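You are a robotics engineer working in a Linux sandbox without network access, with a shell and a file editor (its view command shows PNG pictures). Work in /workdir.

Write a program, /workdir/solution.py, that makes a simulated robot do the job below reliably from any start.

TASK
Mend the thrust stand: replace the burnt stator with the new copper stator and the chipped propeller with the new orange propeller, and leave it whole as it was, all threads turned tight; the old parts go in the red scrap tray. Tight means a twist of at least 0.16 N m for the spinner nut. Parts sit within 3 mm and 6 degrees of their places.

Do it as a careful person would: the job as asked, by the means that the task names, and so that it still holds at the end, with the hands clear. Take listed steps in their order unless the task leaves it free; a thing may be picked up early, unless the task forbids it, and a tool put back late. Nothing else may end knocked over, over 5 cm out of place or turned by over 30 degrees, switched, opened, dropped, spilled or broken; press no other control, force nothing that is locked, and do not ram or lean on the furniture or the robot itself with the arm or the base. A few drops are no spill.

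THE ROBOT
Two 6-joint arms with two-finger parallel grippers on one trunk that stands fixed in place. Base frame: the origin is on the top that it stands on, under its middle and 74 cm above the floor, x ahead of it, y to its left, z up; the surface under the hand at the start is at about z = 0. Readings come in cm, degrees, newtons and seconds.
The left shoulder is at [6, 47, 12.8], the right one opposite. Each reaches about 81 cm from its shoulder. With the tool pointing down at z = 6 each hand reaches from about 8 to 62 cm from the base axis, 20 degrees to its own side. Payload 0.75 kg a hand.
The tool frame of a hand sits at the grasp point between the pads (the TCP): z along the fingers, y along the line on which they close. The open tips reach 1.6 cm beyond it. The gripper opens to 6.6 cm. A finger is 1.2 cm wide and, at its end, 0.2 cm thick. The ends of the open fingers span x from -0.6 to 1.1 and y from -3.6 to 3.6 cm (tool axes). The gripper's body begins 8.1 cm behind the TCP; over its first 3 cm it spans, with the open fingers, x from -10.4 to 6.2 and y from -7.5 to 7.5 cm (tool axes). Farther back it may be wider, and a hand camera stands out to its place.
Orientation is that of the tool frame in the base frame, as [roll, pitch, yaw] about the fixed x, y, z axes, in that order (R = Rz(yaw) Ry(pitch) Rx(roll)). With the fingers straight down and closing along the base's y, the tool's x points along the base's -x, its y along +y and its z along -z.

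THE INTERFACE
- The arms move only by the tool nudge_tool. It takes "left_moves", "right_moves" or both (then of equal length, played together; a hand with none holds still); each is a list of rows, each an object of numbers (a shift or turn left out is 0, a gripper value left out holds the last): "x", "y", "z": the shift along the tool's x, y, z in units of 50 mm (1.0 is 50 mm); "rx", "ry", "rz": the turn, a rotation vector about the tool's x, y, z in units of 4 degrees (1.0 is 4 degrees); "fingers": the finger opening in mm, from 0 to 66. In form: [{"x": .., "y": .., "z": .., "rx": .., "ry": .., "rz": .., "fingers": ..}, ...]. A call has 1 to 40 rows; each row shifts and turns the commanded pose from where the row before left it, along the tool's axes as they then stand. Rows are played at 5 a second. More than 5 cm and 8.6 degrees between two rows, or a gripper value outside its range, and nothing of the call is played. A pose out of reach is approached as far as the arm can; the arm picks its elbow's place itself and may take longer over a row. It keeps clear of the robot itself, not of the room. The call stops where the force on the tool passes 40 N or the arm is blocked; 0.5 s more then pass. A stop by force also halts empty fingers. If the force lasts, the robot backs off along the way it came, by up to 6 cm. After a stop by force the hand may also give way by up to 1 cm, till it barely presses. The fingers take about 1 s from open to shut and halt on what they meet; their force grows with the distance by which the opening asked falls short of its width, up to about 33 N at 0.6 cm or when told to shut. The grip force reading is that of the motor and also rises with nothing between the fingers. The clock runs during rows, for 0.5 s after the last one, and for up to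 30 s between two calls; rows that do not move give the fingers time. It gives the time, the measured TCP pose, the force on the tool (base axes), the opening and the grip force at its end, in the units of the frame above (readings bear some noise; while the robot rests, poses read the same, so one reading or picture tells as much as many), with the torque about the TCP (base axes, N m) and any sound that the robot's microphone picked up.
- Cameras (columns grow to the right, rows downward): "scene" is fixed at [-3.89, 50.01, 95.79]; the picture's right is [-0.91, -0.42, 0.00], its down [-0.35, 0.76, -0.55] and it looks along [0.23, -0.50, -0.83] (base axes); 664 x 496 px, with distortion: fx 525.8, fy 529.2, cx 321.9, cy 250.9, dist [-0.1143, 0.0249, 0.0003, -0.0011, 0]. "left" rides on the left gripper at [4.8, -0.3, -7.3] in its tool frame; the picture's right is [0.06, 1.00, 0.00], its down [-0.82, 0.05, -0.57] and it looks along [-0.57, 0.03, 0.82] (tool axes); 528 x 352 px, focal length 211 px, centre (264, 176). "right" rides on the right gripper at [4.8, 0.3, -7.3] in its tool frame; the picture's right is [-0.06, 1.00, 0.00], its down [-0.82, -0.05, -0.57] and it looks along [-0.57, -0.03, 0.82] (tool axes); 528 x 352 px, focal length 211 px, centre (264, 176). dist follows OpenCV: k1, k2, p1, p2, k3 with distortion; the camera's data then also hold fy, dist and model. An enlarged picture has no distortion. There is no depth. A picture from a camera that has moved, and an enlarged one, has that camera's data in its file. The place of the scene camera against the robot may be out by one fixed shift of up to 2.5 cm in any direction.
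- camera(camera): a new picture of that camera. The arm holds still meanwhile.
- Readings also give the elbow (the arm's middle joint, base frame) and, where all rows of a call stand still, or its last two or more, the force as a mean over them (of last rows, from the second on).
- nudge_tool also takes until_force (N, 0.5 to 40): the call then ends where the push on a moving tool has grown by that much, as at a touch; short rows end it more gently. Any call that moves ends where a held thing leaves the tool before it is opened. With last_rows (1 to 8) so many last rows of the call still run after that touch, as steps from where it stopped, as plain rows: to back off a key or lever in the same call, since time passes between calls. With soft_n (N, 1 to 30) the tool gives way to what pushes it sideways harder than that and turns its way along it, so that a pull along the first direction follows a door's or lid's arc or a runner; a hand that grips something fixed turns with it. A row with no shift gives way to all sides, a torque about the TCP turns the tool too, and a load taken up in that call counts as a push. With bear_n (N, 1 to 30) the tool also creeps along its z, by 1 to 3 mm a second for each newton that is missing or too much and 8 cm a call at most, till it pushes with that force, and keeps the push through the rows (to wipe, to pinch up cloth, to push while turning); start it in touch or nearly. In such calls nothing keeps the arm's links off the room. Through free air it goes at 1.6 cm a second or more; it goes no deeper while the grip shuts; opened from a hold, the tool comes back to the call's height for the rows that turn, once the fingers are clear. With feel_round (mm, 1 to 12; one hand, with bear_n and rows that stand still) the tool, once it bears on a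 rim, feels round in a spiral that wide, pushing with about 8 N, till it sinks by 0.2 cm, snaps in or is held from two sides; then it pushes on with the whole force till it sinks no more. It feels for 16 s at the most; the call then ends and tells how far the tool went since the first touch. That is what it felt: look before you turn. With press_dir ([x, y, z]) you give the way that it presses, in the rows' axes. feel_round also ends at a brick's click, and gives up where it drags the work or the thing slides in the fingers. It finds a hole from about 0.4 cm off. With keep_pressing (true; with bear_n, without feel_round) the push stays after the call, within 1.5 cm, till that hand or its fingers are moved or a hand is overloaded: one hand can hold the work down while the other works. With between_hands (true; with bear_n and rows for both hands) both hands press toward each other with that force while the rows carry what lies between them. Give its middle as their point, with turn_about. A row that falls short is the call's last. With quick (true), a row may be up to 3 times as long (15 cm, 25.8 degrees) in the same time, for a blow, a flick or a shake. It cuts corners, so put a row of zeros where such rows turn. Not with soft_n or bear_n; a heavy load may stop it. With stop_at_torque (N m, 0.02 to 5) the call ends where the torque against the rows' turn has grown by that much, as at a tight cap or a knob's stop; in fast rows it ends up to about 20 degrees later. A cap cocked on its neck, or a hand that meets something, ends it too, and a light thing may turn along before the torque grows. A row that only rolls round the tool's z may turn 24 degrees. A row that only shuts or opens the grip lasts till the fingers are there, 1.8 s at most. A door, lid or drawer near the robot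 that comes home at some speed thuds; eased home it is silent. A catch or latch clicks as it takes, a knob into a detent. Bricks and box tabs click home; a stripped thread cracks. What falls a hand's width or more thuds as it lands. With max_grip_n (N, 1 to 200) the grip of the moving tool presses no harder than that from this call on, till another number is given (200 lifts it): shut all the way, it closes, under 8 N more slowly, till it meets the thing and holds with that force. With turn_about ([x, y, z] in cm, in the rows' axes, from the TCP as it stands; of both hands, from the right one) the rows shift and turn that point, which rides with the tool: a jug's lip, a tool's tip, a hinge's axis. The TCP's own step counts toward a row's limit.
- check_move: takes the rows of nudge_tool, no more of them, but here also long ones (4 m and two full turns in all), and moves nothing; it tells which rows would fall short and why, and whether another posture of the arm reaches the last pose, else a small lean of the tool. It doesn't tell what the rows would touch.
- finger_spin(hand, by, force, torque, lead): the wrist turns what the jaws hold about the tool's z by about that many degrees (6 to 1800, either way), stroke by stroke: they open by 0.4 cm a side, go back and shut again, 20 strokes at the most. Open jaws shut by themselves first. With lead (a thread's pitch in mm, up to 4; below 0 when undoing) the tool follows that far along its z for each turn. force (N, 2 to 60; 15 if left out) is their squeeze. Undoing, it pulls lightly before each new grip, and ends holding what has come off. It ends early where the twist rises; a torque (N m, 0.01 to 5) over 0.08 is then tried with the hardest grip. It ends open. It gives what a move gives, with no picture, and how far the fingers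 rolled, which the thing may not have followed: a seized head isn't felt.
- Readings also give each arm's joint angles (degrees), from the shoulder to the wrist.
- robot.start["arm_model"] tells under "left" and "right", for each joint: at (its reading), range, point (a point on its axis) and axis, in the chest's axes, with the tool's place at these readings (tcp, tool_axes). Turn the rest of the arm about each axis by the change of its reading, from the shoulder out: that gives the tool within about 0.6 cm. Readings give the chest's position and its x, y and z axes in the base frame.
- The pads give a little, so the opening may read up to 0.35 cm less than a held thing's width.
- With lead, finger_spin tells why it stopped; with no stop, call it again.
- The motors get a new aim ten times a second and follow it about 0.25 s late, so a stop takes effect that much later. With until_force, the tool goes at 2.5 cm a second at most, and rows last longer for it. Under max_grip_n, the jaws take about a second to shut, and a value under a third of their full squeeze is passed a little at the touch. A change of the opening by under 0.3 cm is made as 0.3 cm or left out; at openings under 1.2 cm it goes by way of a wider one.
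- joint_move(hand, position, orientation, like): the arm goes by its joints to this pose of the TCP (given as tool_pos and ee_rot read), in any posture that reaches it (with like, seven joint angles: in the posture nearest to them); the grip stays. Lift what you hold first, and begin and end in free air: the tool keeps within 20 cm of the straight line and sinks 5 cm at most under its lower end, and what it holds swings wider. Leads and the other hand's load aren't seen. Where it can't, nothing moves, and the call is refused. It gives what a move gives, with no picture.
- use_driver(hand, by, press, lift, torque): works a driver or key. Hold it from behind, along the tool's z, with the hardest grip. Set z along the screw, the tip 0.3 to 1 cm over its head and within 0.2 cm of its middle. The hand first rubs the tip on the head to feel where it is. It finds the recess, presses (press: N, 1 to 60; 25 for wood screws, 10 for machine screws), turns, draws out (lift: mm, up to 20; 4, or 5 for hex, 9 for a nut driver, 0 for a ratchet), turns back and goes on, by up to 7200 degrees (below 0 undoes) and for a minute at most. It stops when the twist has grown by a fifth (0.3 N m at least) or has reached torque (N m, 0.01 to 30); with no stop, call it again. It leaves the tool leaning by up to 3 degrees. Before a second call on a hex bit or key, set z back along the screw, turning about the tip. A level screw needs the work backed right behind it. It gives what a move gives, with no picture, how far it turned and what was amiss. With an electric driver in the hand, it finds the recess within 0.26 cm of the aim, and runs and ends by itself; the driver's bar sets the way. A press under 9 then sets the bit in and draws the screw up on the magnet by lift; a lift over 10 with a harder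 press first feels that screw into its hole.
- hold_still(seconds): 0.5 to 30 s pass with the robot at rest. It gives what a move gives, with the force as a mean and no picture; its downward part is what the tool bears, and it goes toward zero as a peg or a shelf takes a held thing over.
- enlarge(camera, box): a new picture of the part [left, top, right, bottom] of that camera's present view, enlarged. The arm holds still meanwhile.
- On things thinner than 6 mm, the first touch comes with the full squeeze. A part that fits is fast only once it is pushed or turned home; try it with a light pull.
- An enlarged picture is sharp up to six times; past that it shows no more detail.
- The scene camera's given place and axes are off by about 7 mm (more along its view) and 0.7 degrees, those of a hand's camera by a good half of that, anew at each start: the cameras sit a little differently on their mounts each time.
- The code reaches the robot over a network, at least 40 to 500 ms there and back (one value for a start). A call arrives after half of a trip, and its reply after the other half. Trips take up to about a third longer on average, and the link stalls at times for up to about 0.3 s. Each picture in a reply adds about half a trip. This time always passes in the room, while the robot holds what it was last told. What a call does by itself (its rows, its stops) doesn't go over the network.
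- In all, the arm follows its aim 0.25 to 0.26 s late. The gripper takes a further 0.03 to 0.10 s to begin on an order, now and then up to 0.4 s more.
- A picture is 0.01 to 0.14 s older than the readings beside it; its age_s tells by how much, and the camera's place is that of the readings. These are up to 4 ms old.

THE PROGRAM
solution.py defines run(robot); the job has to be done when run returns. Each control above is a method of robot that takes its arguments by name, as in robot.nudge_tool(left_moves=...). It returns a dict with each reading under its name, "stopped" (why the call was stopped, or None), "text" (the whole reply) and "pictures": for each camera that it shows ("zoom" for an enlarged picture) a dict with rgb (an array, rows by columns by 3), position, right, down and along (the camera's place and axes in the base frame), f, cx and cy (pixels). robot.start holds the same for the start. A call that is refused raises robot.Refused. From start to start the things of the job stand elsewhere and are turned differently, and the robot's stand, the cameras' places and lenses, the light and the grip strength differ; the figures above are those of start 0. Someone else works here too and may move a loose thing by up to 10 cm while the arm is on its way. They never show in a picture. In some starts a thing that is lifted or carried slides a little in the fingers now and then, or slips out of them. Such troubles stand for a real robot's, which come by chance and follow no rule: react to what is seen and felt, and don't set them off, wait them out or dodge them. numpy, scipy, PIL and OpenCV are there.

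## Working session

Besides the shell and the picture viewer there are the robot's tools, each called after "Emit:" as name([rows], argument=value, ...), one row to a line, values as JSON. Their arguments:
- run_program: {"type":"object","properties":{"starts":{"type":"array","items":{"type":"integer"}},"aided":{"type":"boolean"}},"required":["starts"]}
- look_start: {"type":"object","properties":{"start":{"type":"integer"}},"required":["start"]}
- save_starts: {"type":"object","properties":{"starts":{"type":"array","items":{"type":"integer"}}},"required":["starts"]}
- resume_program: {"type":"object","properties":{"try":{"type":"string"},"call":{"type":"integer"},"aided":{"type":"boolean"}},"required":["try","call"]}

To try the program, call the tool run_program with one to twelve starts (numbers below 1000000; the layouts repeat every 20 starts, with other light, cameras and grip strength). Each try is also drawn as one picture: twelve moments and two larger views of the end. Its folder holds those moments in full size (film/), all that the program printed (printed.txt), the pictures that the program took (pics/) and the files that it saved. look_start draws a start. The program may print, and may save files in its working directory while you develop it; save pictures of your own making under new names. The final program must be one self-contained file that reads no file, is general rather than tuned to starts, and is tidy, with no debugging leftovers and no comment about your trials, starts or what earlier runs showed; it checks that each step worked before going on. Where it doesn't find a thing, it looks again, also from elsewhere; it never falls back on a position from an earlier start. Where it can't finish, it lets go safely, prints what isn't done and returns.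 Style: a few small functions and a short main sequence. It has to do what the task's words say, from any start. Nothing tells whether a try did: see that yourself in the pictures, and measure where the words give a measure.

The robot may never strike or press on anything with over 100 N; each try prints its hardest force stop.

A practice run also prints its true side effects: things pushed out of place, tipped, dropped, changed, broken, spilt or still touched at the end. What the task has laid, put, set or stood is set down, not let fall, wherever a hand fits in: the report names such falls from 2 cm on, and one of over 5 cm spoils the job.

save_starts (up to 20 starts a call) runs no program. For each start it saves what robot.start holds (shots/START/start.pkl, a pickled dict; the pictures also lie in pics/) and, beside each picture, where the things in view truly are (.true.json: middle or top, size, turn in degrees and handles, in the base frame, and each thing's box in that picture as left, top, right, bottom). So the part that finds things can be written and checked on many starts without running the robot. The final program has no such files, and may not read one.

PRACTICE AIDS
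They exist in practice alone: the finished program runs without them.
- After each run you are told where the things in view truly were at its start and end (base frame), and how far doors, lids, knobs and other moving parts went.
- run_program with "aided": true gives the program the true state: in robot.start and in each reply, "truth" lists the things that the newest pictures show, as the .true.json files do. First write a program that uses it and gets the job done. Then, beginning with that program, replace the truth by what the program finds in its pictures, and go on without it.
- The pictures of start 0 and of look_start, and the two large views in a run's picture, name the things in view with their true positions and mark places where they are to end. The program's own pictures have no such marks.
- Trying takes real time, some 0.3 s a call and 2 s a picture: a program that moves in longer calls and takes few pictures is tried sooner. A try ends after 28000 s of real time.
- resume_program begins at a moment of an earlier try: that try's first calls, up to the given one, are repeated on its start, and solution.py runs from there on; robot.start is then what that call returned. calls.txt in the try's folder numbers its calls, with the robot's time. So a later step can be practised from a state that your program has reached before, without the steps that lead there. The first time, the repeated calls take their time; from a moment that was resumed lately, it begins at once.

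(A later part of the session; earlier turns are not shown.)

View /tmp/m.png

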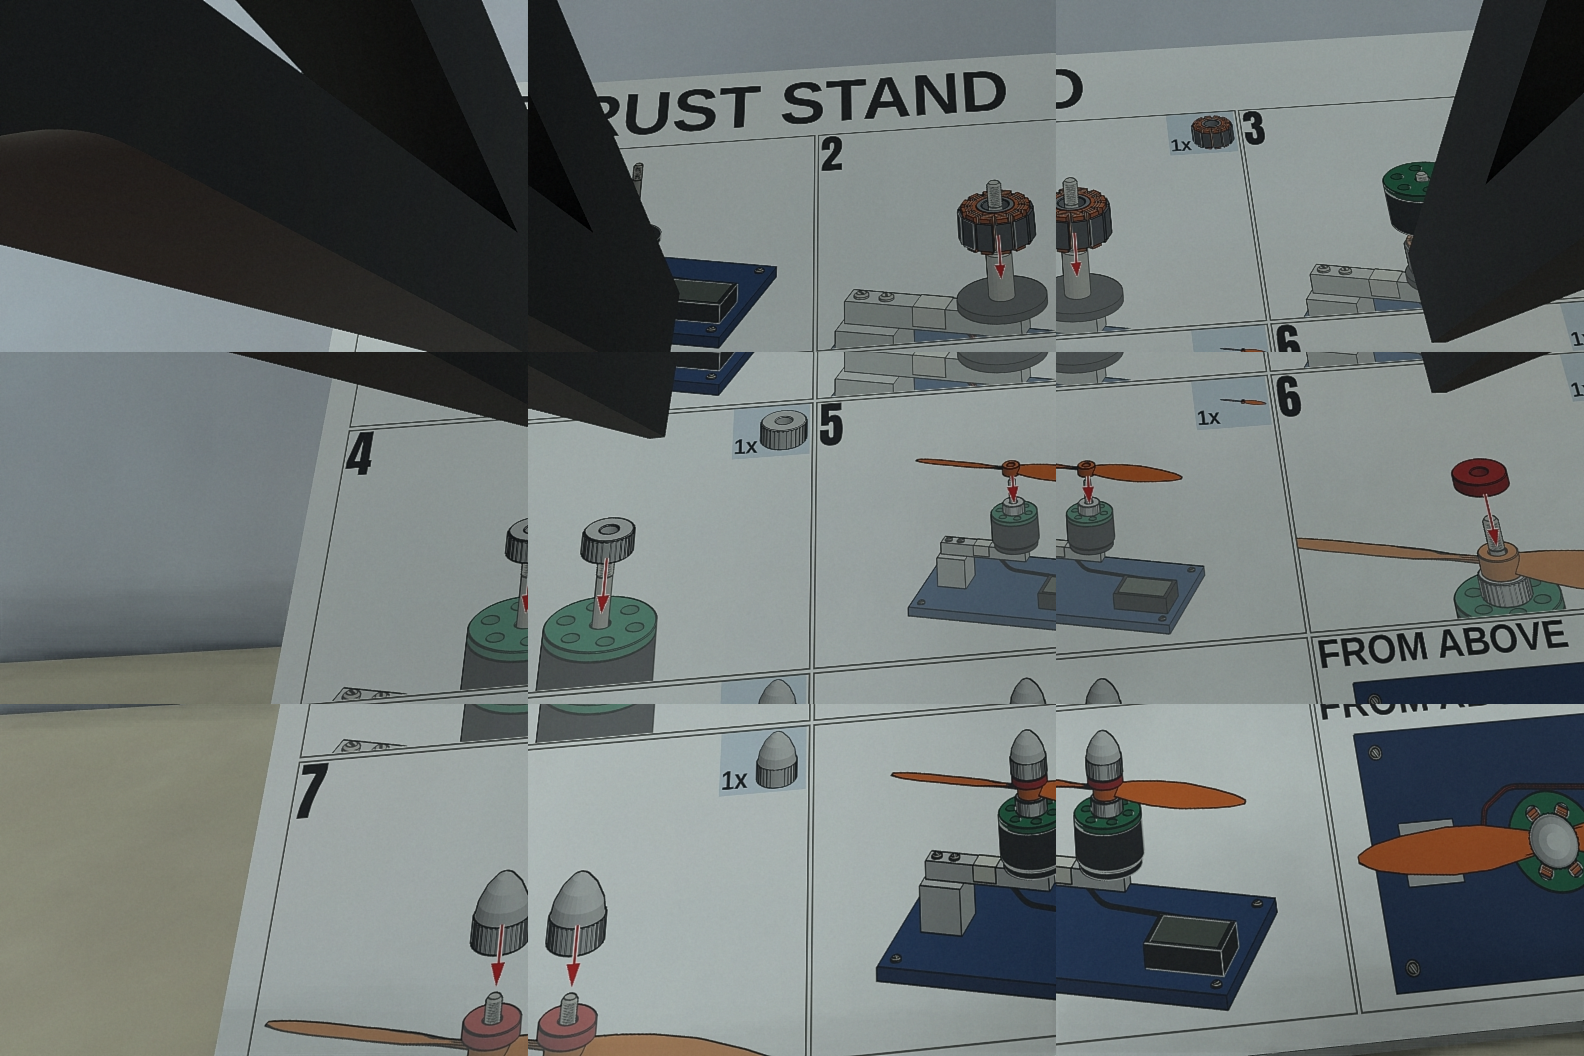

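View /tmp/m2.png

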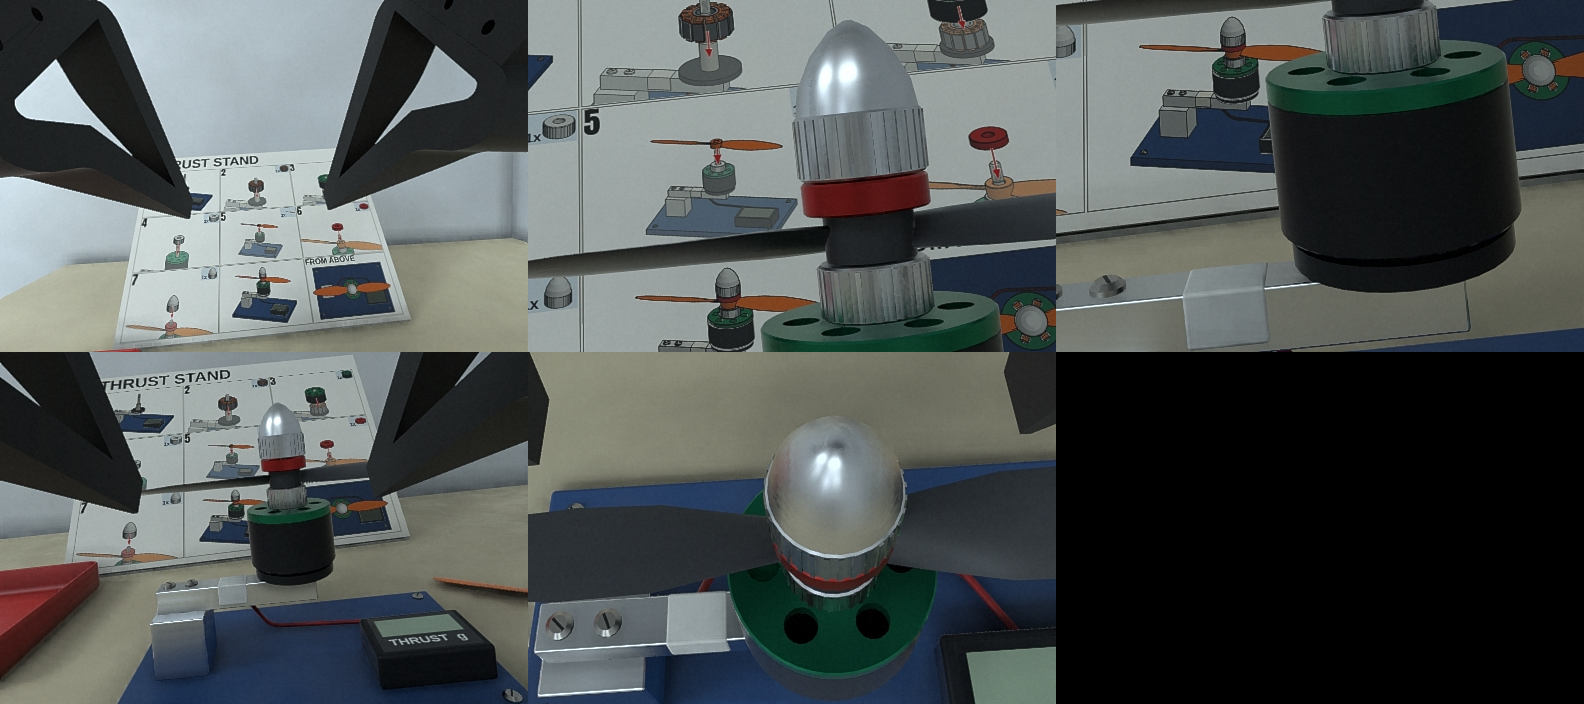

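```bash
mkdir -p /workdir/dev; cd /workdir; cat > dev/base.py <<'EOF'
import numpy as np, time, pickle
from scipy.spatial.transform import Rotation as Rot
DOWN=np.diag([-1.,1,-1])
Rx=lambda a:Rot.from_euler('x',a,degrees=True).as_matrix()
Ry=lambda a:Rot.from_euler('y',a,degrees=True).as_matrix()
Rz=lambda a:Rot.from_euler('z',a,degrees=True).as_matrix()
def pose(r,h):
    return np.array(r[h+'_tool_pos']), Rot.from_euler('xyz',r[h+'_ee_rot'],degrees=True).as_matrix()
def rows(p0,R0,p1,R1,f=None,step=2.5,n=None):
    rv=Rot.from_matrix(R0.T@R1).as_rotvec(degrees=True)
    n=n or int(max(1,np.ceil(np.linalg.norm(p1-p0)/step),np.ceil(np.linalg.norm(rv)/7)))
    out=[];R=R0
    for i in range(n):
        d=R.T@(p1-p0)/n/5
        row=dict(x=d[0],y=d[1],z=d[2],rx=rv[0]/n/4,ry=rv[1]/n/4,rz=rv[2]/n/4)
        if f is not None: row['fingers']=f
        out.append({k:float(v) for k,v in row.items()})
        R=R@Rot.from_rotvec(rv/n,degrees=True).as_matrix()
    return out
class Dev:
    def __init__(s,robot):
        s.robot=robot; s.r=robot.start; s.log=[('start',{},robot.start,None)]
        s.cmd={h:[pose(s.r,h)[0],DOWN.copy()] for h in('left','right')}
    def call(s,name,**k):
        t=time.time()
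        r=getattr(s.robot,name)(**k)
        if 'right_tool_pos' in r: s.r=r
        s.log.append((name,k,r,{h:(c[0].copy(),c[1].copy()) for h,c in s.cmd.items()}))
        r['real']=time.time()-t
        return r
    def go(s,h,p,R,f=None,step=2.5,n=None,wait=0,**k):
        p=np.array(p,float); rs=rows(*s.cmd[h],p,R,f,step,n)+[{}]*wait; s.cmd[h]=[p,R]
        return s.call('nudge_tool',**{h+'_moves':rs},**k)
    def save(s): pickle.dump(s.log,open('log.pkl','wb'))
EOF
cat dev/base.py > solution.py; cat >> solution.py <<'EOF'
def run(robot):
    d=Dev(robot); rng=np.random.default_rng(0)
    try:
        T={t['name']:t for t in robot.start['truth']} if isinstance(robot.start['truth'],list) else None
        S=np.array(T['spinner nut']['centre'][:2]+[0])
        print(d.call('check_move',right_moves=[{'z':1.0}])['text'])
        print(d.call('check_move',right_moves=[{'y':8.0}])['text'])
        d.go('left',[28,35,32],DOWN)
        for yaw in (0,-60,60,-120,120):
            R=Rz(yaw)@DOWN
            d.go('right',S+[0,0,22],R); d.call('camera',camera='right')
        d.go('right',S+[0,0,22],DOWN)
        for dp in ([0,0,6],[-6,0,2],[0,-8,0],[4,-4,0],[-8,-10,-8],[-10,0,-6],[-8,0,2],[0,0,0]):
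            d.go('right',S+[0,0,22]+dp,DOWN); d.call('camera',camera='right')
        P=S+[0,0,21]
        for ax in range(3):
            for k in list(range(0,7))+list(range(5,-7,-1))+list(range(-5,1)):
                d.go('right',P+np.eye(3)[ax]*0.2*k,DOWN)
                if k in(6,0,-6): d.call('camera',camera='right')
        d.call('hold_still',seconds=2)
        d.call('hold_still',seconds=5)
    finally: d.save()
EOF
```

```text
(no output)
```

Emit:
run_program(starts=[0,5,10], aided=true)

```text
start 0: the program ran to its end; ended at 128 s after 122 calls; force stops 0; side effects: none; picture: runs/004_start0/film.png
truly, at the start (base frame, cm): new copper stator middle [15.0, -18.6, 1.2], turned 33.0 degrees; motor bell middle [30.0, -8.0, 8.5], turned -90.0 degrees; knurled drive hub middle [30.0, -8.0, 10.7], turned -90.0 degrees; new orange propeller middle [32.9, -29.7, 0.6], turned -126.0 degrees; red prop washer middle [30.0, -8.0, 12.8], turned -90.0 degrees; spinner nut middle [30.0, -8.0, 14.9], turned -90.0 degrees; burnt stator middle [30.0, -8.0, 7.8], turned -90.0 degrees; chipped propeller middle [30.0, -8.0, 11.9], turned -90.0 degrees; red scrap tray top [38.4, 26.3, 0.4], turned -89.0 degrees; red scrap tray middle [38.4, 26.3, 1.5], turned -89.0 degrees; thrust stand leaflet middle [60.5, -1.8, 13.3], turned -87.0 degrees
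truly, at the end (base frame, cm): new copper stator middle [15.0, -18.6, 1.2], turned 33.0 degrees; motor bell middle [30.0, -8.0, 8.5], turned -90.0 degrees; knurled drive hub middle [30.0, -8.0, 10.7], turned -90.0 degrees; new orange propeller middle [32.9, -29.7, 0.6], turned -126.0 degrees; red prop washer middle [30.0, -8.0, 12.8], turned -90.0 degrees; spinner nut middle [30.0, -8.0, 14.9], turned -90.0 degrees; burnt stator middle [30.0, -8.0, 7.8], turned -90.0 degrees; chipped propeller middle [30.0, -8.0, 11.9], turned -90.0 degrees; red scrap tray top [38.4, 26.3, 0.4], turned -89.0 degrees; thrust stand leaflet middle [60.5, -1.8, 13.3], turned -87.0 degrees; red scrap tray middle [38.4, 26.3, 1.5], turned -89.0 degrees
every row is in reach
right hand would fall short: row 1 (row 1: joint 5 at its end (1 is at the shoulder); short by 29.3 cm and 0.0 degrees; no clear posture reaches the last pose from here)

start 5: the program ran to its end; ended at 142 s after 122 calls; force stops 0; side effects: none; picture: runs/004_start5/film.png
truly, at the start (base frame, cm): new copper stator middle [16.3, -36.5, 1.2], turned -48.0 degrees; motor bell middle [30.0, -8.0, 8.5], turned -90.0 degrees; knurled drive hub middle [30.0, -8.0, 10.7], turned -90.0 degrees; new orange propeller middle [29.2, -25.9, 0.6], turned 162.0 degrees; red prop washer middle [30.0, -8.0, 12.8], turned -90.0 degrees; spinner nut middle [30.0, -8.0, 14.9], turned -90.0 degrees; burnt stator middle [30.0, -8.0, 7.8], turned -90.0 degrees; chipped propeller middle [30.0, -8.0, 11.9], turned -90.0 degrees; red scrap tray top [36.0, 22.4, 0.4], turned -90.0 degrees; thrust stand leaflet middle [58.0, -9.7, 13.3], turned -96.0 degrees; red scrap tray middle [36.0, 22.4, 1.5],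 turned -90.0 degrees
truly, at the end (base frame, cm): new copper stator middle [16.3, -36.5, 1.2], turned -48.0 degrees; motor bell middle [30.0, -8.0, 8.5], turned -90.0 degrees; knurled drive hub middle [30.0, -8.0, 10.7], turned -90.0 degrees; new orange propeller middle [29.2, -25.9, 0.6], turned 162.0 degrees; red prop washer middle [30.0, -8.0, 12.8], turned -90.0 degrees; spinner nut middle [30.0, -8.0, 14.9], turned -90.0 degrees; burnt stator middle [30.0, -8.0, 7.8], turned -90.0 degrees; chipped propeller middle [30.0, -8.0, 11.9], turned -90.0 degrees; red scrap tray top [36.0, 22.4, 0.4], turned -90.0 degrees; thrust stand leaflet middle [58.0, -9.7, 13.3], turned -96.0 degrees; red scrap tray middle [36.0, 22.4, 1.5], turned -90.0 degrees
every row is in reach
right hand would fall short: row 1 (row 1: joint 5 at its end (1 is at the shoulder); short by 25.7 cm and 0.0 degrees; no clear posture reaches the last pose from here)

start 10: the program ran to its end; ended at 108 s after 122 calls; force stops 0; side effects: none; picture: runs/004_start10/film.png
truly, at the start (base frame, cm): new copper stator middle [15.7, -11.7, 1.2], turned -22.0 degrees; motor bell middle [30.0, -8.0, 8.5], turned -90.0 degrees; knurled drive hub middle [30.0, -8.0, 10.7], turned -90.0 degrees; new orange propeller middle [40.4, -37.2, 0.6], turned 168.0 degrees; red prop washer middle [30.0, -8.0, 12.8], turned -90.0 degrees; spinner nut middle [30.0, -8.0, 14.9], turned -90.0 degrees; burnt stator middle [30.0, -8.0, 7.8], turned -90.0 degrees; chipped propeller middle [30.0, -8.0, 11.9], turned -90.0 degrees; red scrap tray top [26.4, 26.2, 0.4], turned -91.0 degrees; red scrap tray middle [26.4, 26.2, 1.5], turned -91.0 degrees; thrust stand leaflet middle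 [63.4, -3.7, 13.3], turned -89.0 degrees
truly, at the end (base frame, cm): new copper stator middle [15.7, -11.7, 1.2], turned -22.0 degrees; motor bell middle [30.0, -8.0, 8.5], turned -90.0 degrees; knurled drive hub middle [30.0, -8.0, 10.7], turned -90.0 degrees; new orange propeller middle [40.4, -37.2, 0.6], turned 168.0 degrees; red prop washer middle [30.0, -8.0, 12.8], turned -90.0 degrees; spinner nut middle [30.0, -8.0, 14.9], turned -90.0 degrees; burnt stator middle [30.0, -8.0, 7.8], turned -90.0 degrees; chipped propeller middle [30.0, -8.0, 11.9], turned -90.0 degrees; red scrap tray top [26.4, 26.2, 0.4], turned -91.0 degrees; thrust stand leaflet middle [63.4, -3.7, 13.3], turned -89.0 degrees; red scrap tray middle [26.4, 26.2, 1.5], turned -91.0 degrees
every row is in reach
right hand would fall short: row 1 (row 1: joint 5 at its end (1 is at the shoulder); short by 34.6 cm and 0.0 degrees; no clear posture reaches the last pose from here)
```

```bash
cd /workdir; ls -la --time-style=full-iso runs/004_start*/log.pkl solution.py; cat > dev/an1.py <<'EOF'
import sys; sys.path.insert(0,'/workdir/dev')
from base import *
L=pickle.load(open(sys.argv[1],'rb'))
print('real',sum(e[2].get('real',0) for e in L), 'cam',np.mean([e[2]['real'] for e in L if e[0]=='camera']),'nudge',np.mean([e[2]['real'] for e in L if e[0]=='nudge_tool']))
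for name,k,r,c in L:
    if name in('nudge_tool','hold_still'):
        p,R=pose(r,'right'); cp,cR=c['right']
        print(cp.round(2),(p-cp).round(2),Rot.from_matrix(R@cR.T).as_rotvec(degrees=True).round(1),r['right_joint angles'],r['right_force'])
EOF
python3 dev/an1.py runs/004_start0/log.pkl | cut -c1-170 | head -70
```

```text
-rw-r--r-- 1 agent agent 18157886 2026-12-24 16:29:53.175955152 +0000 runs/004_start0/log.pkl
-rw-r--r-- 1 agent agent 18157719 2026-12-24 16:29:38.939955791 +0000 runs/004_start10/log.pkl
-rw-r--r-- 1 agent agent 18157718 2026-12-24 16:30:15.031954170 +0000 runs/004_start5/log.pkl
-rw-r--r-- 1 agent agent     2722 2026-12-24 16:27:20.209836504 +0000 solution.py
real 136.8658938407898 cam 1.031590393611363 nudge 1.1072589715321859
[ 30.36 -18.33  31.61] [ 0.    0.   -0.01] [-0.5  0.4 -0.1] [49.7, 6.8, 0.0, 64.4, 0.0, 109.5, 49.7] [0.9, 1.3, 1.3]
[30. -8. 22.] [-0.13 -0.38  0.12] [-0.8  0.4 -0.1] [58.3, 20.1, 0.0, 63.9, 0.0, 97.0, 58.3] [-4.8, -8.5, -3.7]
[30. -8. 22.] [-0.08 -0.23  0.08] [-0.8  0.4 -0. ] [58.3, 20.3, 0.0, 63.6, 0.0, 97.0, 118.3] [-3.8, -6.4, -2.1]
[30. -8. 22.] [ 0.04 -0.11  0.03] [-0.6 -0.  -0.5] [58.4, 20.4, 0.0, 63.5, -0.3, 96.6, -1.2] [2.0, 2.0, 2.6]
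[30. -8. 22.] [-0.05 -0.06 -0.07] [-0.6  0.1  3.3] [58.5, 20.5, 0.0, 63.6, -0.2, 96.4, 175.2] [-2.6, -2.9, -1.2]
[30. -8. 22.] [ 0.   -0.07 -0.05] [ -0.3   0.7 123.2] [58.4, 20.5, 0.0, 63.6, -0.2, 96.5, 175.2] [-1.2, -2.4, -1.7]
[30. -8. 22.] [ 0.15 -0.13 -0.07] [-8.000e-01 -1.000e-01 -1.172e+02] [58.1, 20.5, 0.0, 63.5, 0.2, 96.5, 175.2] [-2.0, -2.6, -1.7]
[30. -8. 28.] [ 0.16 -0.31  0.02] [  -0.7   -0.  -117.3] [57.9, 23.8, 0.0, 46.4, 0.3, 110.2, 175.3] [-6.0, -10.9, -7.2]
[24. -8. 24.] [9.27 5.01 0.59] [   0.5    0.6 -117.1] [58.1, 44.8, 0.0, 15.9, 0.3, 118.6, 175.3] [0.2, -0.6, 2.2]
[ 30. -16.  22.] [ 3.17 13.06  0.81] [  -2.1   -0.7 -116.9] [58.3, 44.1, 0.0, 21.0, 0.2, 116.6, 175.2] [4.0, 6.7, 2.3]
[ 34. -12.  22.] [0.9 3.8 0.7] [  -2.1   -0.6 -116.9] [53.3, 29.0, 0.0, 48.4, 0.2, 104.4, 170.2] [7.6, 11.4, 5.2]
[ 22. -18.  14.] [12.66 16.82  5.33] [  -1.2   -0.3 -116.8] [57.9, 50.0, 0.0, 16.9, 0.2, 114.1, 174.8] [-4.6, -6.3, -2.0]
[20. -8. 16.] [14.74  6.93  3.65] [-3.000e-01  1.000e-01 -1.168e+02] [57.9, 50.2, 0.0, 15.8, 0.2, 114.2, 174.8] [-4.0, -4.6, -0.8]
[22. -8. 24.] [12.72  6.77 -4.28] [  -0.7   -0.  -116.8] [57.8, 50.1, 0.0, 15.8, 0.2, 114.6, 174.7] [-3.6, -5.5, -1.3]
[30. -8. 22.] [ 1.21 -0.36 -5.51] [  -2.5   -1.  -116.9] [56.8, 22.4, 0.0, 71.0, 0.2, 88.8, 173.6] [5.2, 9.1, 2.3]
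[30. -8. 21.] [ 1.23 -0.36 -5.17] [  -2.1   -0.7 -116.9] [56.8, 22.3, 0.0, 72.5, 0.2, 87.0, 173.6] [6.3, 9.1, 1.9]
[30.2 -8.  21. ] [ 0.95 -0.51 -5.31] [  -2.2   -0.8 -116.9] [56.8, 22.0, 0.0, 73.3, 0.2, 86.6, 173.6] [6.4, 9.9, 1.6]
[30.4 -8.  21. ] [ 0.64 -0.73 -5.24] [  -2.1   -0.7 -116.9] [56.7, 21.4, 0.0, 74.1, 0.2, 86.3, 173.6] [6.4, 9.2, 1.8]
[30.6 -8.  21. ] [ 0.36 -0.84 -5.31] [  -2.    -0.7 -116.9] [56.7, 21.1, 0.0, 74.6, 0.2, 86.0, 173.6] [6.4, 9.5, 2.0]
[30.8 -8.  21. ] [ 0.06 -1.03 -5.32] [  -2.1   -0.7 -116.9] [56.7, 20.7, 0.0, 75.3, 0.2, 85.8, 173.5] [6.8, 9.4, 2.6]
[31. -8. 21.] [-0.22 -1.2  -5.27] [  -2.    -0.7 -116.8] [56.7, 20.3, 0.0, 75.8, 0.2, 85.6, 173.5] [5.8, 9.1, 2.8]
[31.2 -8.  21. ] [-0.55 -1.42 -5.27] [  -2.    -0.7 -116.8] [56.7, 19.7, 0.0, 76.7, 0.2, 85.3, 173.5] [5.0, 8.6, 2.7]
[31. -8. 21.] [-0.36 -1.45 -5.26] [  -2.    -0.7 -116.9] [56.7, 19.6, 0.0, 76.8, 0.2, 85.3, 173.5] [0.2, 0.8, -3.1]
[30.8 -8.  21. ] [-0.15 -1.44 -5.22] [  -1.9   -0.8 -116.9] [56.7, 19.6, 0.0, 76.8, 0.2, 85.3, 173.5] [-2.8, -4.0, -3.7]
[30.6 -8.  21. ] [ 0.16 -1.25 -4.82] [  -1.3   -0.4 -116.9] [56.7, 19.6, 0.0, 76.0, 0.2, 85.5, 173.5] [-3.5, -5.6, -4.0]
[30.4 -8.  21. ] [ 0.47 -1.09 -4.5 ] [  -0.7   -0.2 -116.9] [56.7, 19.6, 0.0, 75.4, 0.2, 85.6, 173.5] [-5.4, -7.9, -3.7]
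[30.2 -8.  21. ] [ 0.79 -0.91 -4.28] [  -0.4    0.  -116.9] [56.7, 19.8, 0.0, 74.7, 0.2, 85.8, 173.5] [-6.3, -9.0, -3.5]
[30. -8. 21.] [ 1.12 -0.71 -4.31] [  -0.4    0.  -116.9] [56.7, 20.3, 0.0, 73.9, 0.2, 86.1, 173.5] [-4.3, -7.8, -3.9]
[29.8 -8.  21. ] [ 1.39 -0.58 -4.29] [  -0.5   -0.  -116.9] [56.7, 20.7, 0.0, 73.3, 0.2, 86.4, 173.5] [-5.6, -8.9, -3.7]
[29.6 -8.  21. ] [ 1.68 -0.41 -4.25] [  -0.5   -0.  -116.9] [56.7, 21.0, 0.0, 72.7, 0.2, 86.6, 173.5] [-6.1, -8.3, -3.0]
[29.4 -8.  21. ] [ 1.98 -0.28 -4.19] [  -0.5   -0.  -116.9] [56.7, 21.4, 0.0, 72.1, 0.2, 86.9, 173.5] [-5.8, -8.7, -3.6]
[29.2 -8.  21. ] [ 2.33 -0.04 -4.29] [  -0.5   -0.  -116.9] [56.7, 22.0, 0.0, 71.3, 0.2, 87.1, 173.5] [-5.4, -9.1, -3.8]
[29. -8. 21.] [ 2.61  0.15 -4.27] [  -0.5   -0.  -116.9] [56.7, 22.4, 0.0, 70.6, 0.2, 87.3, 173.5] [-5.3, -9.4, -4.3]
[28.8 -8.  21. ] [ 2.92  0.32 -4.26] [  -0.5   -0.  -116.9] [56.7, 22.8, 0.0, 69.9, 0.2, 87.6, 173.5] [-6.0, -8.6, -3.9]
[29. -8. 21.] [ 2.74  0.34 -4.24] [  -0.4    0.  -116.8] [56.7, 22.8, 0.0, 69.8, 0.2, 87.6, 173.5] [-0.3, -0.3, 1.9]
[29.2 -8.  21. ] [ 2.5   0.26 -4.36] [-6.000e-01 -1.000e-01 -1.168e+02] [56.7, 22.8, 0.0, 70.0, 0.2, 87.6, 173.5] [3.7, 5.2, 3.1]
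[29.4 -8.  21. ] [ 2.2   0.12 -4.72] [  -1.2   -0.3 -116.8] [56.7, 22.8, 0.0, 70.8, 0.2, 87.3, 173.5] [4.3, 6.3, 2.9]
[29.6 -8.  21. ] [ 1.85 -0.1  -5.16] [  -1.8   -0.7 -116.8] [56.7, 22.8, 0.0, 71.7, 0.2, 87.1, 173.5] [5.1, 8.4, 1.4]
[29.8 -8.  21. ] [ 1.58 -0.21 -5.42] [  -2.1   -0.7 -116.8] [56.7, 22.8, 0.0, 72.2, 0.2, 86.8, 173.5] [5.6, 9.8, 1.6]
[30. -8. 21.] [ 1.29 -0.4  -5.49] [  -2.1   -0.7 -116.8] [56.7, 22.4, 0.0, 72.9, 0.2, 86.5, 173.5] [6.7, 10.4, 2.5]
[30. -8. 21.] [ 1.28 -0.42 -5.49] [  -2.1   -0.7 -116.8] [56.7, 22.3, 0.0, 73.0, 0.2, 86.5, 173.5] [5.6, 9.0, 2.0]
[30.  -7.8 21. ] [ 1.31 -0.64 -5.47] [  -2.1   -0.7 -116.8] [56.6, 22.3, 0.0, 73.0, 0.2, 86.5, 173.4] [5.2, 7.9, 1.3]
[30.  -7.6 21. ] [ 1.49 -0.96 -5.47] [  -2.1   -0.7 -116.8] [56.4, 22.3, 0.0, 73.1, 0.1, 86.5, 173.1] [2.7, 5.3, 0.2]
[30.  -7.4 21. ] [ 1.67 -1.27 -5.43] [  -2.1   -0.7 -116.8] [56.1, 22.3, 0.0, 73.0, 0.1, 86.5, 172.9] [2.2, 5.4, -1.2]
[30.  -7.2 21. ] [ 1.79 -1.56 -5.43] [  -2.1   -0.7 -116.8] [55.9, 22.3, 0.0, 73.0, 0.1, 86.5, 172.7] [1.2, 3.0, -1.3]
[30. -7. 21.] [ 1.97 -1.89 -5.4 ] [  -2.1   -0.7 -116.9] [55.7, 22.2, 0.0, 73.0, 0.1, 86.5, 172.5] [1.6, 1.5, -2.2]
[30.  -6.8 21. ] [ 2.13 -2.25 -5.36] [  -2.1   -0.7 -116.9] [55.4, 22.2, 0.0, 73.0, 0.1, 86.6, 172.2] [-1.8, -2.0, -4.2]
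[30. -7. 21.] [ 2.15 -2.04 -5.31] [  -2.1   -0.7 -116.9] [55.4, 22.2, 0.0, 72.9, 0.1, 86.6, 172.2] [-0.1, 1.2, -2.5]
[30.  -7.2 21. ] [ 2.03 -1.74 -5.28] [  -2.    -0.7 -116.9] [55.6, 22.2, 0.0, 72.9, 0.2, 86.6, 172.4] [4.1, 4.7, 0.4]
[30.  -7.4 21. ] [ 1.89 -1.45 -5.25] [  -2.    -0.7 -116.9] [55.8, 22.1, 0.0, 72.9, 0.2, 86.6, 172.6] [3.3, 3.8, -0.4]
[30.  -7.6 21. ] [ 1.74 -1.18 -5.24] [  -2.    -0.7 -116.9] [56.0, 22.1, 0.0, 73.0, 0.2, 86.6, 172.8] [1.7, 3.5, -0.9]
[30.  -7.8 21. ] [ 1.59 -0.85 -5.23] [  -1.9   -0.8 -116.8] [56.2, 22.1, 0.0, 73.0, 0.2, 86.6, 173.0] [2.3, 2.6, -0.9]
[30. -8. 21.] [ 1.36 -0.5  -5.22] [  -1.8   -0.7 -116.8] [56.5, 22.0, 0.0, 73.0, 0.2, 86.5, 173.3] [5.8, 6.4, 2.7]
[30.  -8.2 21. ] [ 1.27 -0.25 -5.23] [  -1.8   -0.7 -116.9] [56.7, 22.0, 0.0, 73.1, 0.2, 86.5, 173.5] [4.3, 6.1, 0.8]
[30.  -8.4 21. ] [ 1.04  0.08 -5.21] [  -1.8   -0.7 -116.9] [57.0, 22.0, 0.0, 73.1, 0.2, 86.5, 173.9] [4.9, 6.9, 2.3]
[30.  -8.6 21. ] [ 0.84  0.4  -5.2 ] [  -1.8   -0.7 -116.9] [57.3, 21.9, 0.0, 73.2, 0.2, 86.5, 174.1] [5.9, 7.4, 3.2]
[30.  -8.8 21. ] [ 0.7   0.64 -5.23] [  -1.8   -0.7 -116.9] [57.5, 21.9, 0.0, 73.2, 0.2, 86.5, 174.3] [5.5, 6.2, 1.1]
[30. -9. 21.] [ 0.49  0.95 -5.23] [  -1.8   -0.7 -116.9] [57.8, 21.8, 0.0, 73.3, 0.2, 86.4, 174.6] [4.6, 6.4, 1.8]
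[30.  -9.2 21. ] [ 0.36  1.23 -5.21] [  -1.8   -0.7 -116.8] [58.0, 21.8, 0.0, 73.3, 0.2, 86.4, 174.8] [5.2, 6.8, 1.8]
[30. -9. 21.] [ 0.33  1.02 -5.2 ] [  -1.8   -0.7 -116.8] [58.0, 21.8, 0.0, 73.4, 0.2, 86.4, 174.8] [4.9, 8.1, 2.4]
[30.  -8.8 21. ] [ 0.39  0.78 -5.2 ] [  -1.8   -0.7 -116.8] [57.9, 21.8, 0.0, 73.4, 0.2, 86.4, 174.7] [4.0, 6.7, 0.7]
[30.  -8.6 21. ] [ 0.59  0.44 -5.19] [  -1.8   -0.7 -116.9] [57.6, 21.8, 0.0, 73.4, 0.2, 86.4, 174.4] [3.3, 4.9, 0.3]
[30.  -8.4 21. ] [ 0.78  0.11 -5.21] [  -1.8   -0.7 -116.9] [57.3, 21.7, 0.0, 73.4, 0.1, 86.4, 174.2] [3.9, 6.4, 1.3]
[30.  -8.2 21. ] [ 0.93 -0.17 -5.19] [  -1.8   -0.7 -116.9] [57.1, 21.7, 0.0, 73.4, 0.1, 86.4, 174.0] [3.6, 4.8, 1.0]
[30. -8. 21.] [ 1.07 -0.47 -5.18] [  -1.8   -0.7 -116.9] [56.9, 21.7, 0.0, 73.4, 0.1, 86.4, 173.7] [1.3, 2.9, 1.7]
[30. -8. 21.] [ 1.08 -0.48 -5.17] [  -1.7   -0.6 -116.9] [56.9, 21.7, 0.0, 73.4, 0.1, 86.4, 173.7] [1.6, 1.6, 0.1]
[30.  -8.  21.2] [ 1.09 -0.49 -5.34] [  -1.7   -0.6 -116.9] [56.8, 21.7, 0.0, 73.4, 0.1, 86.4, 173.7] [0.2, 0.0, -3.4]
[30.  -8.  21.4] [ 1.03 -0.58 -5.44] [  -2.    -0.8 -116.9] [56.8, 21.7, 0.0, 73.3, 0.1, 86.9, 173.7] [-2.7, -3.6, -4.4]
[30.  -8.  21.6] [ 1.03 -0.62 -5.5 ] [  -2.1   -0.9 -116.9] [56.8, 21.6, 0.0, 73.0, 0.1, 87.2, 173.7] [-2.5, -3.6, -5.0]
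```

```bash
cd /workdir; cat > dev/mont.py <<'EOF'
import sys,pickle,numpy as np
from PIL import Image, ImageDraw
def mont(ims,out='/tmp/m.png',cols=3,labels=None,scale=1.0,rot=False):
    ims=[Image.fromarray(np.ascontiguousarray(i[::-1,::-1] if rot else i)) if isinstance(i,np.ndarray) else i for i in ims]
    w,h=int(max(i.width for i in ims)*scale),int(max(i.height for i in ims)*scale)
    M=Image.new('RGB',(w*min(cols,len(ims)),h*((len(ims)+cols-1)//cols)))
    for n,i in enumerate(ims):
        i=i.resize((int(i.width*scale),int(i.height*scale)),Image.LANCZOS) if scale!=1 else i.copy()
        if labels: ImageDraw.Draw(i).text((4,4),str(labels[n]),fill=(255,255,0))
        M.paste(i,((n%cols)*w,(n//cols)*h))
    M.save(out)
def pics(path):
    L=pickle.load(open(path,'rb'))
    return [(i,c,p,e[2]) for i,e in enumerate(L) for c,p in e[2].get('pictures',{}).items()]
EOF
python3 -c "
import sys; sys.path.insert(0,'dev')
from mont import *
P=[p for s in (0,5,10) for p in pics(f'runs/004_start{s}/log.pkl')[3:6]]
mont([p[2]['rgb'] for p in P],labels=[p[0] for p in P])
"
```

```text
(no output)
```

View /tmp/m.png

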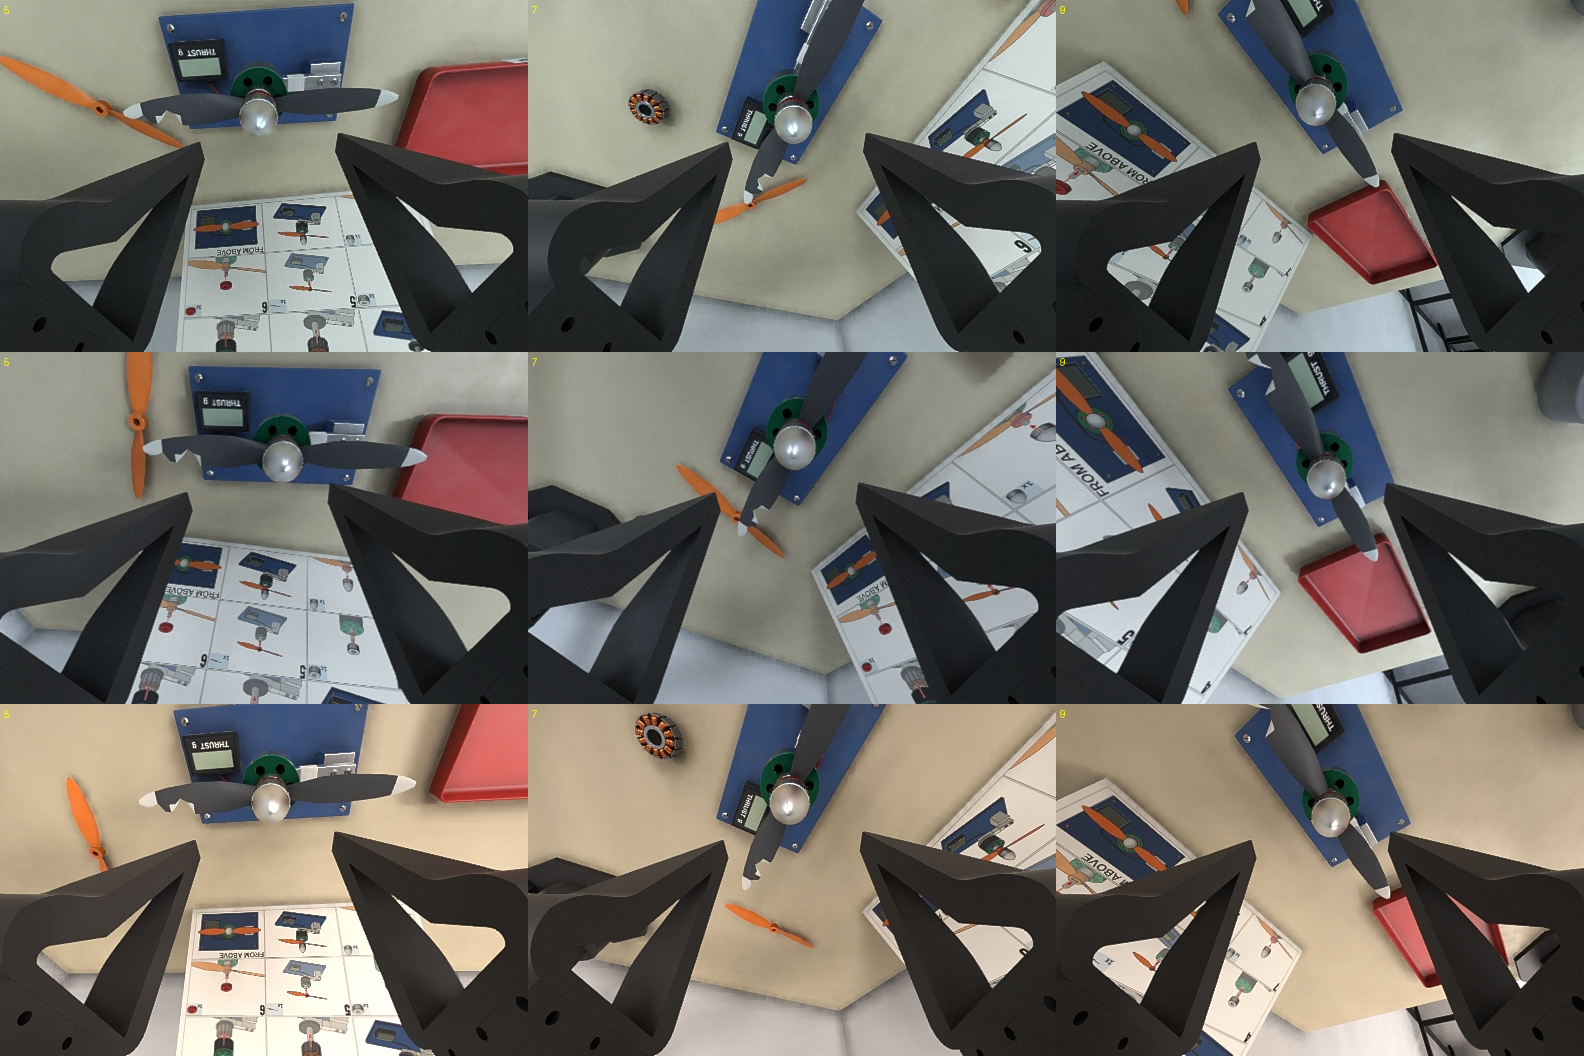

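```bash
cd /workdir; python3 -c "
import sys; sys.path.insert(0,'dev')
from mont import *
ims=[]
for s in (0,5,10):
    p=pics(f'runs/004_start{s}/log.pkl')[3][2]['rgb']
    ims.append(Image.fromarray(p[0:150,150:390]).resize((960,600),Image.NEAREST))
ims.append(Image.open('runs/002_start0/stand2.png').resize((900,600),Image.LANCZOS))
mont(ims,cols=2)
"
```

```text
(no output)
```

View /tmp/m.png

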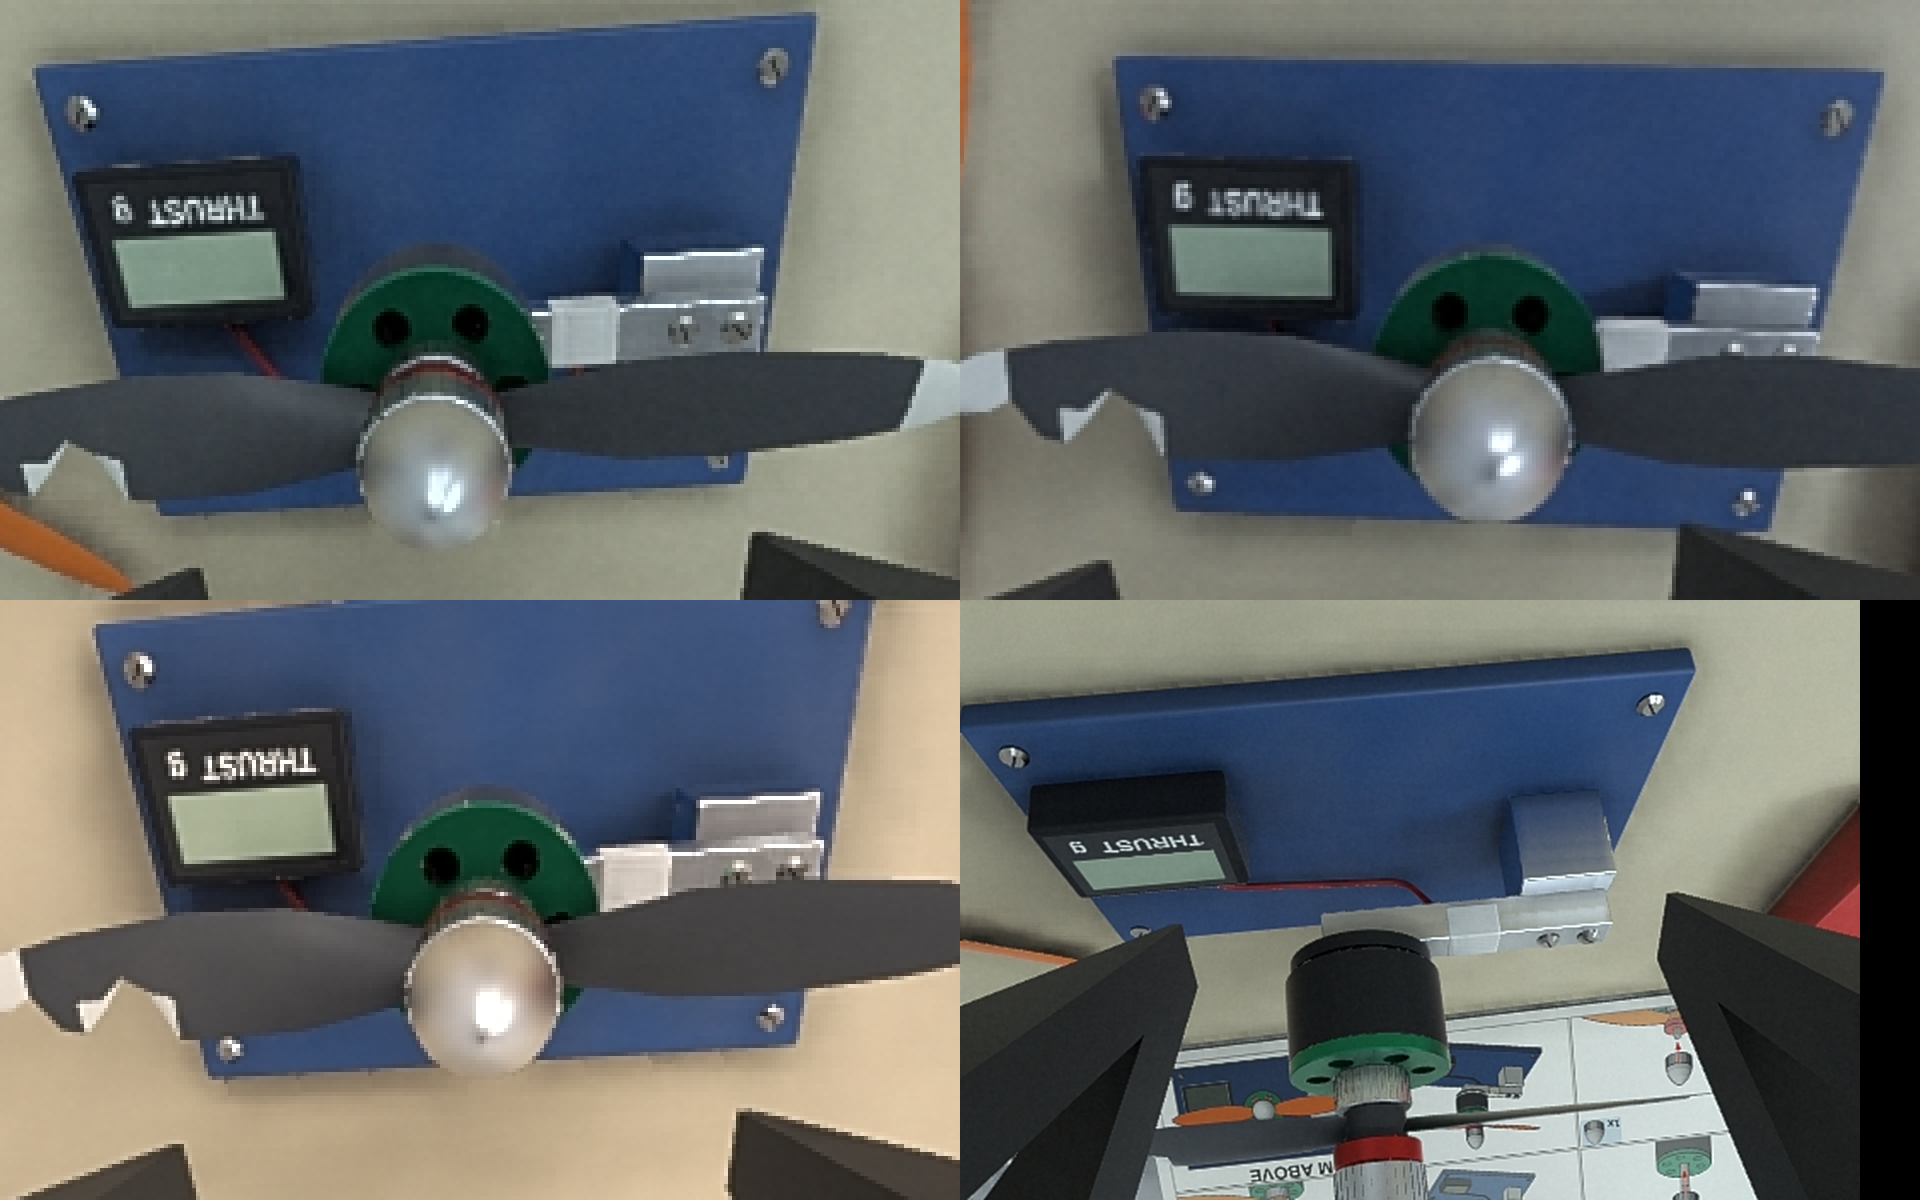

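```bash
cd /workdir; cat >> dev/base.py <<'EOF'
J6=[0,1,3,4,5,6]
class Kin:
    def __init__(s,start,h):
        m=start['arm_model'][h]; c=np.array([0,0,12.8])
        s.at=np.array(m['at'])[J6]; s.pt=np.array(m['point'])[J6]+c; s.ax=np.array(m['axis'])[J6]
        s.ax/=np.linalg.norm(s.ax,axis=1)[:,None]
        s.p=np.array(m['tcp'])+c; s.R=Rot.from_matrix(np.array(m['tool_axes']).T).as_matrix(); s.range=np.array(m['range'])[J6]
    def fk(s,q):
        R=np.eye(3);t=np.zeros(3);A=[];P=[]
        for a,p,d in zip(s.ax,s.pt,q-s.at):
            A.append(R@a);P.append(R@p+t)
            Rj=Rot.from_rotvec(a*d,degrees=True).as_matrix()
            t=t+R@(p-Rj@p);R=R@Rj
        p=R@s.p+t;A=np.array(A)
        return p,R@s.R,np.vstack([np.cross(A,p-np.array(P)).T*np.pi/180,A.T])
    def ik(s,p,R,q):
        q=np.array(q,float)
        for i in range(30):
            p0,R0,J=s.fk(q); e=np.r_[p-p0,Rot.from_matrix(R@R0.T).as_rotvec(degrees=True)]
            if abs(e).max()<1e-4: break
            dq=np.linalg.solve(J.T@J+1e-6*np.eye(6),J.T@e); q+=dq/max(1,abs(dq).max()/20)
        return q
EOF
cat dev/base.py > solution.py; cat >> solution.py <<'EOF'
def run(robot):
    d=Dev(robot); rng=np.random.default_rng(0)
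    try:
        T={t['name']:t for t in robot.start['truth']}
        S=np.array(T['spinner nut']['centre'][:2]+[0])
        d.go('left',[28,35,32],DOWN)
        K=Kin(robot.start,'right')
        d.go('right',S+[0,0,22],DOWN)
        for dp,R in (([0,0,6],DOWN),([-6,0,2],DOWN),([0,-8,0],DOWN),([4,-4,0],DOWN),([-8,-10,0],Rz(30)@DOWN),([-12,0,-6],Ry(-20)@DOWN),([-8,0,2],DOWN),([0,0,0],Rz(90)@DOWN),([0,-10,0],Rz(90)@DOWN),([0,-12,-6],Rz(90)@Ry(-20)@DOWN),([0,0,0],DOWN),([0,0,0],Rz(-60)@DOWN),([3,0,0],Ry(20)@DOWN),([0,0,0],DOWN)):
            d.go('right',S+[0,0,22]+dp,R); d.call('camera',camera='right')
        P=S+[-1,0,22]
        q0=K.ik(P,DOWN,K.at)
        seq=list(range(0,9))+list(range(7,-9,-1))+list(range(-7,9))+[4,0,-4,4,-4,0]
        for n,k in enumerate(seq):
            p,R,_=K.fk(q0+k*0.15*np.array([0.6,1,-1,1,1,1]))
            d.go('right',p,R)
            if n%2==0: d.call('camera',camera='right')
        d.call('hold_still',seconds=2)
        d.call('hold_still',seconds=5)
    finally: d.save()
EOF
```

```text
(no output)
```

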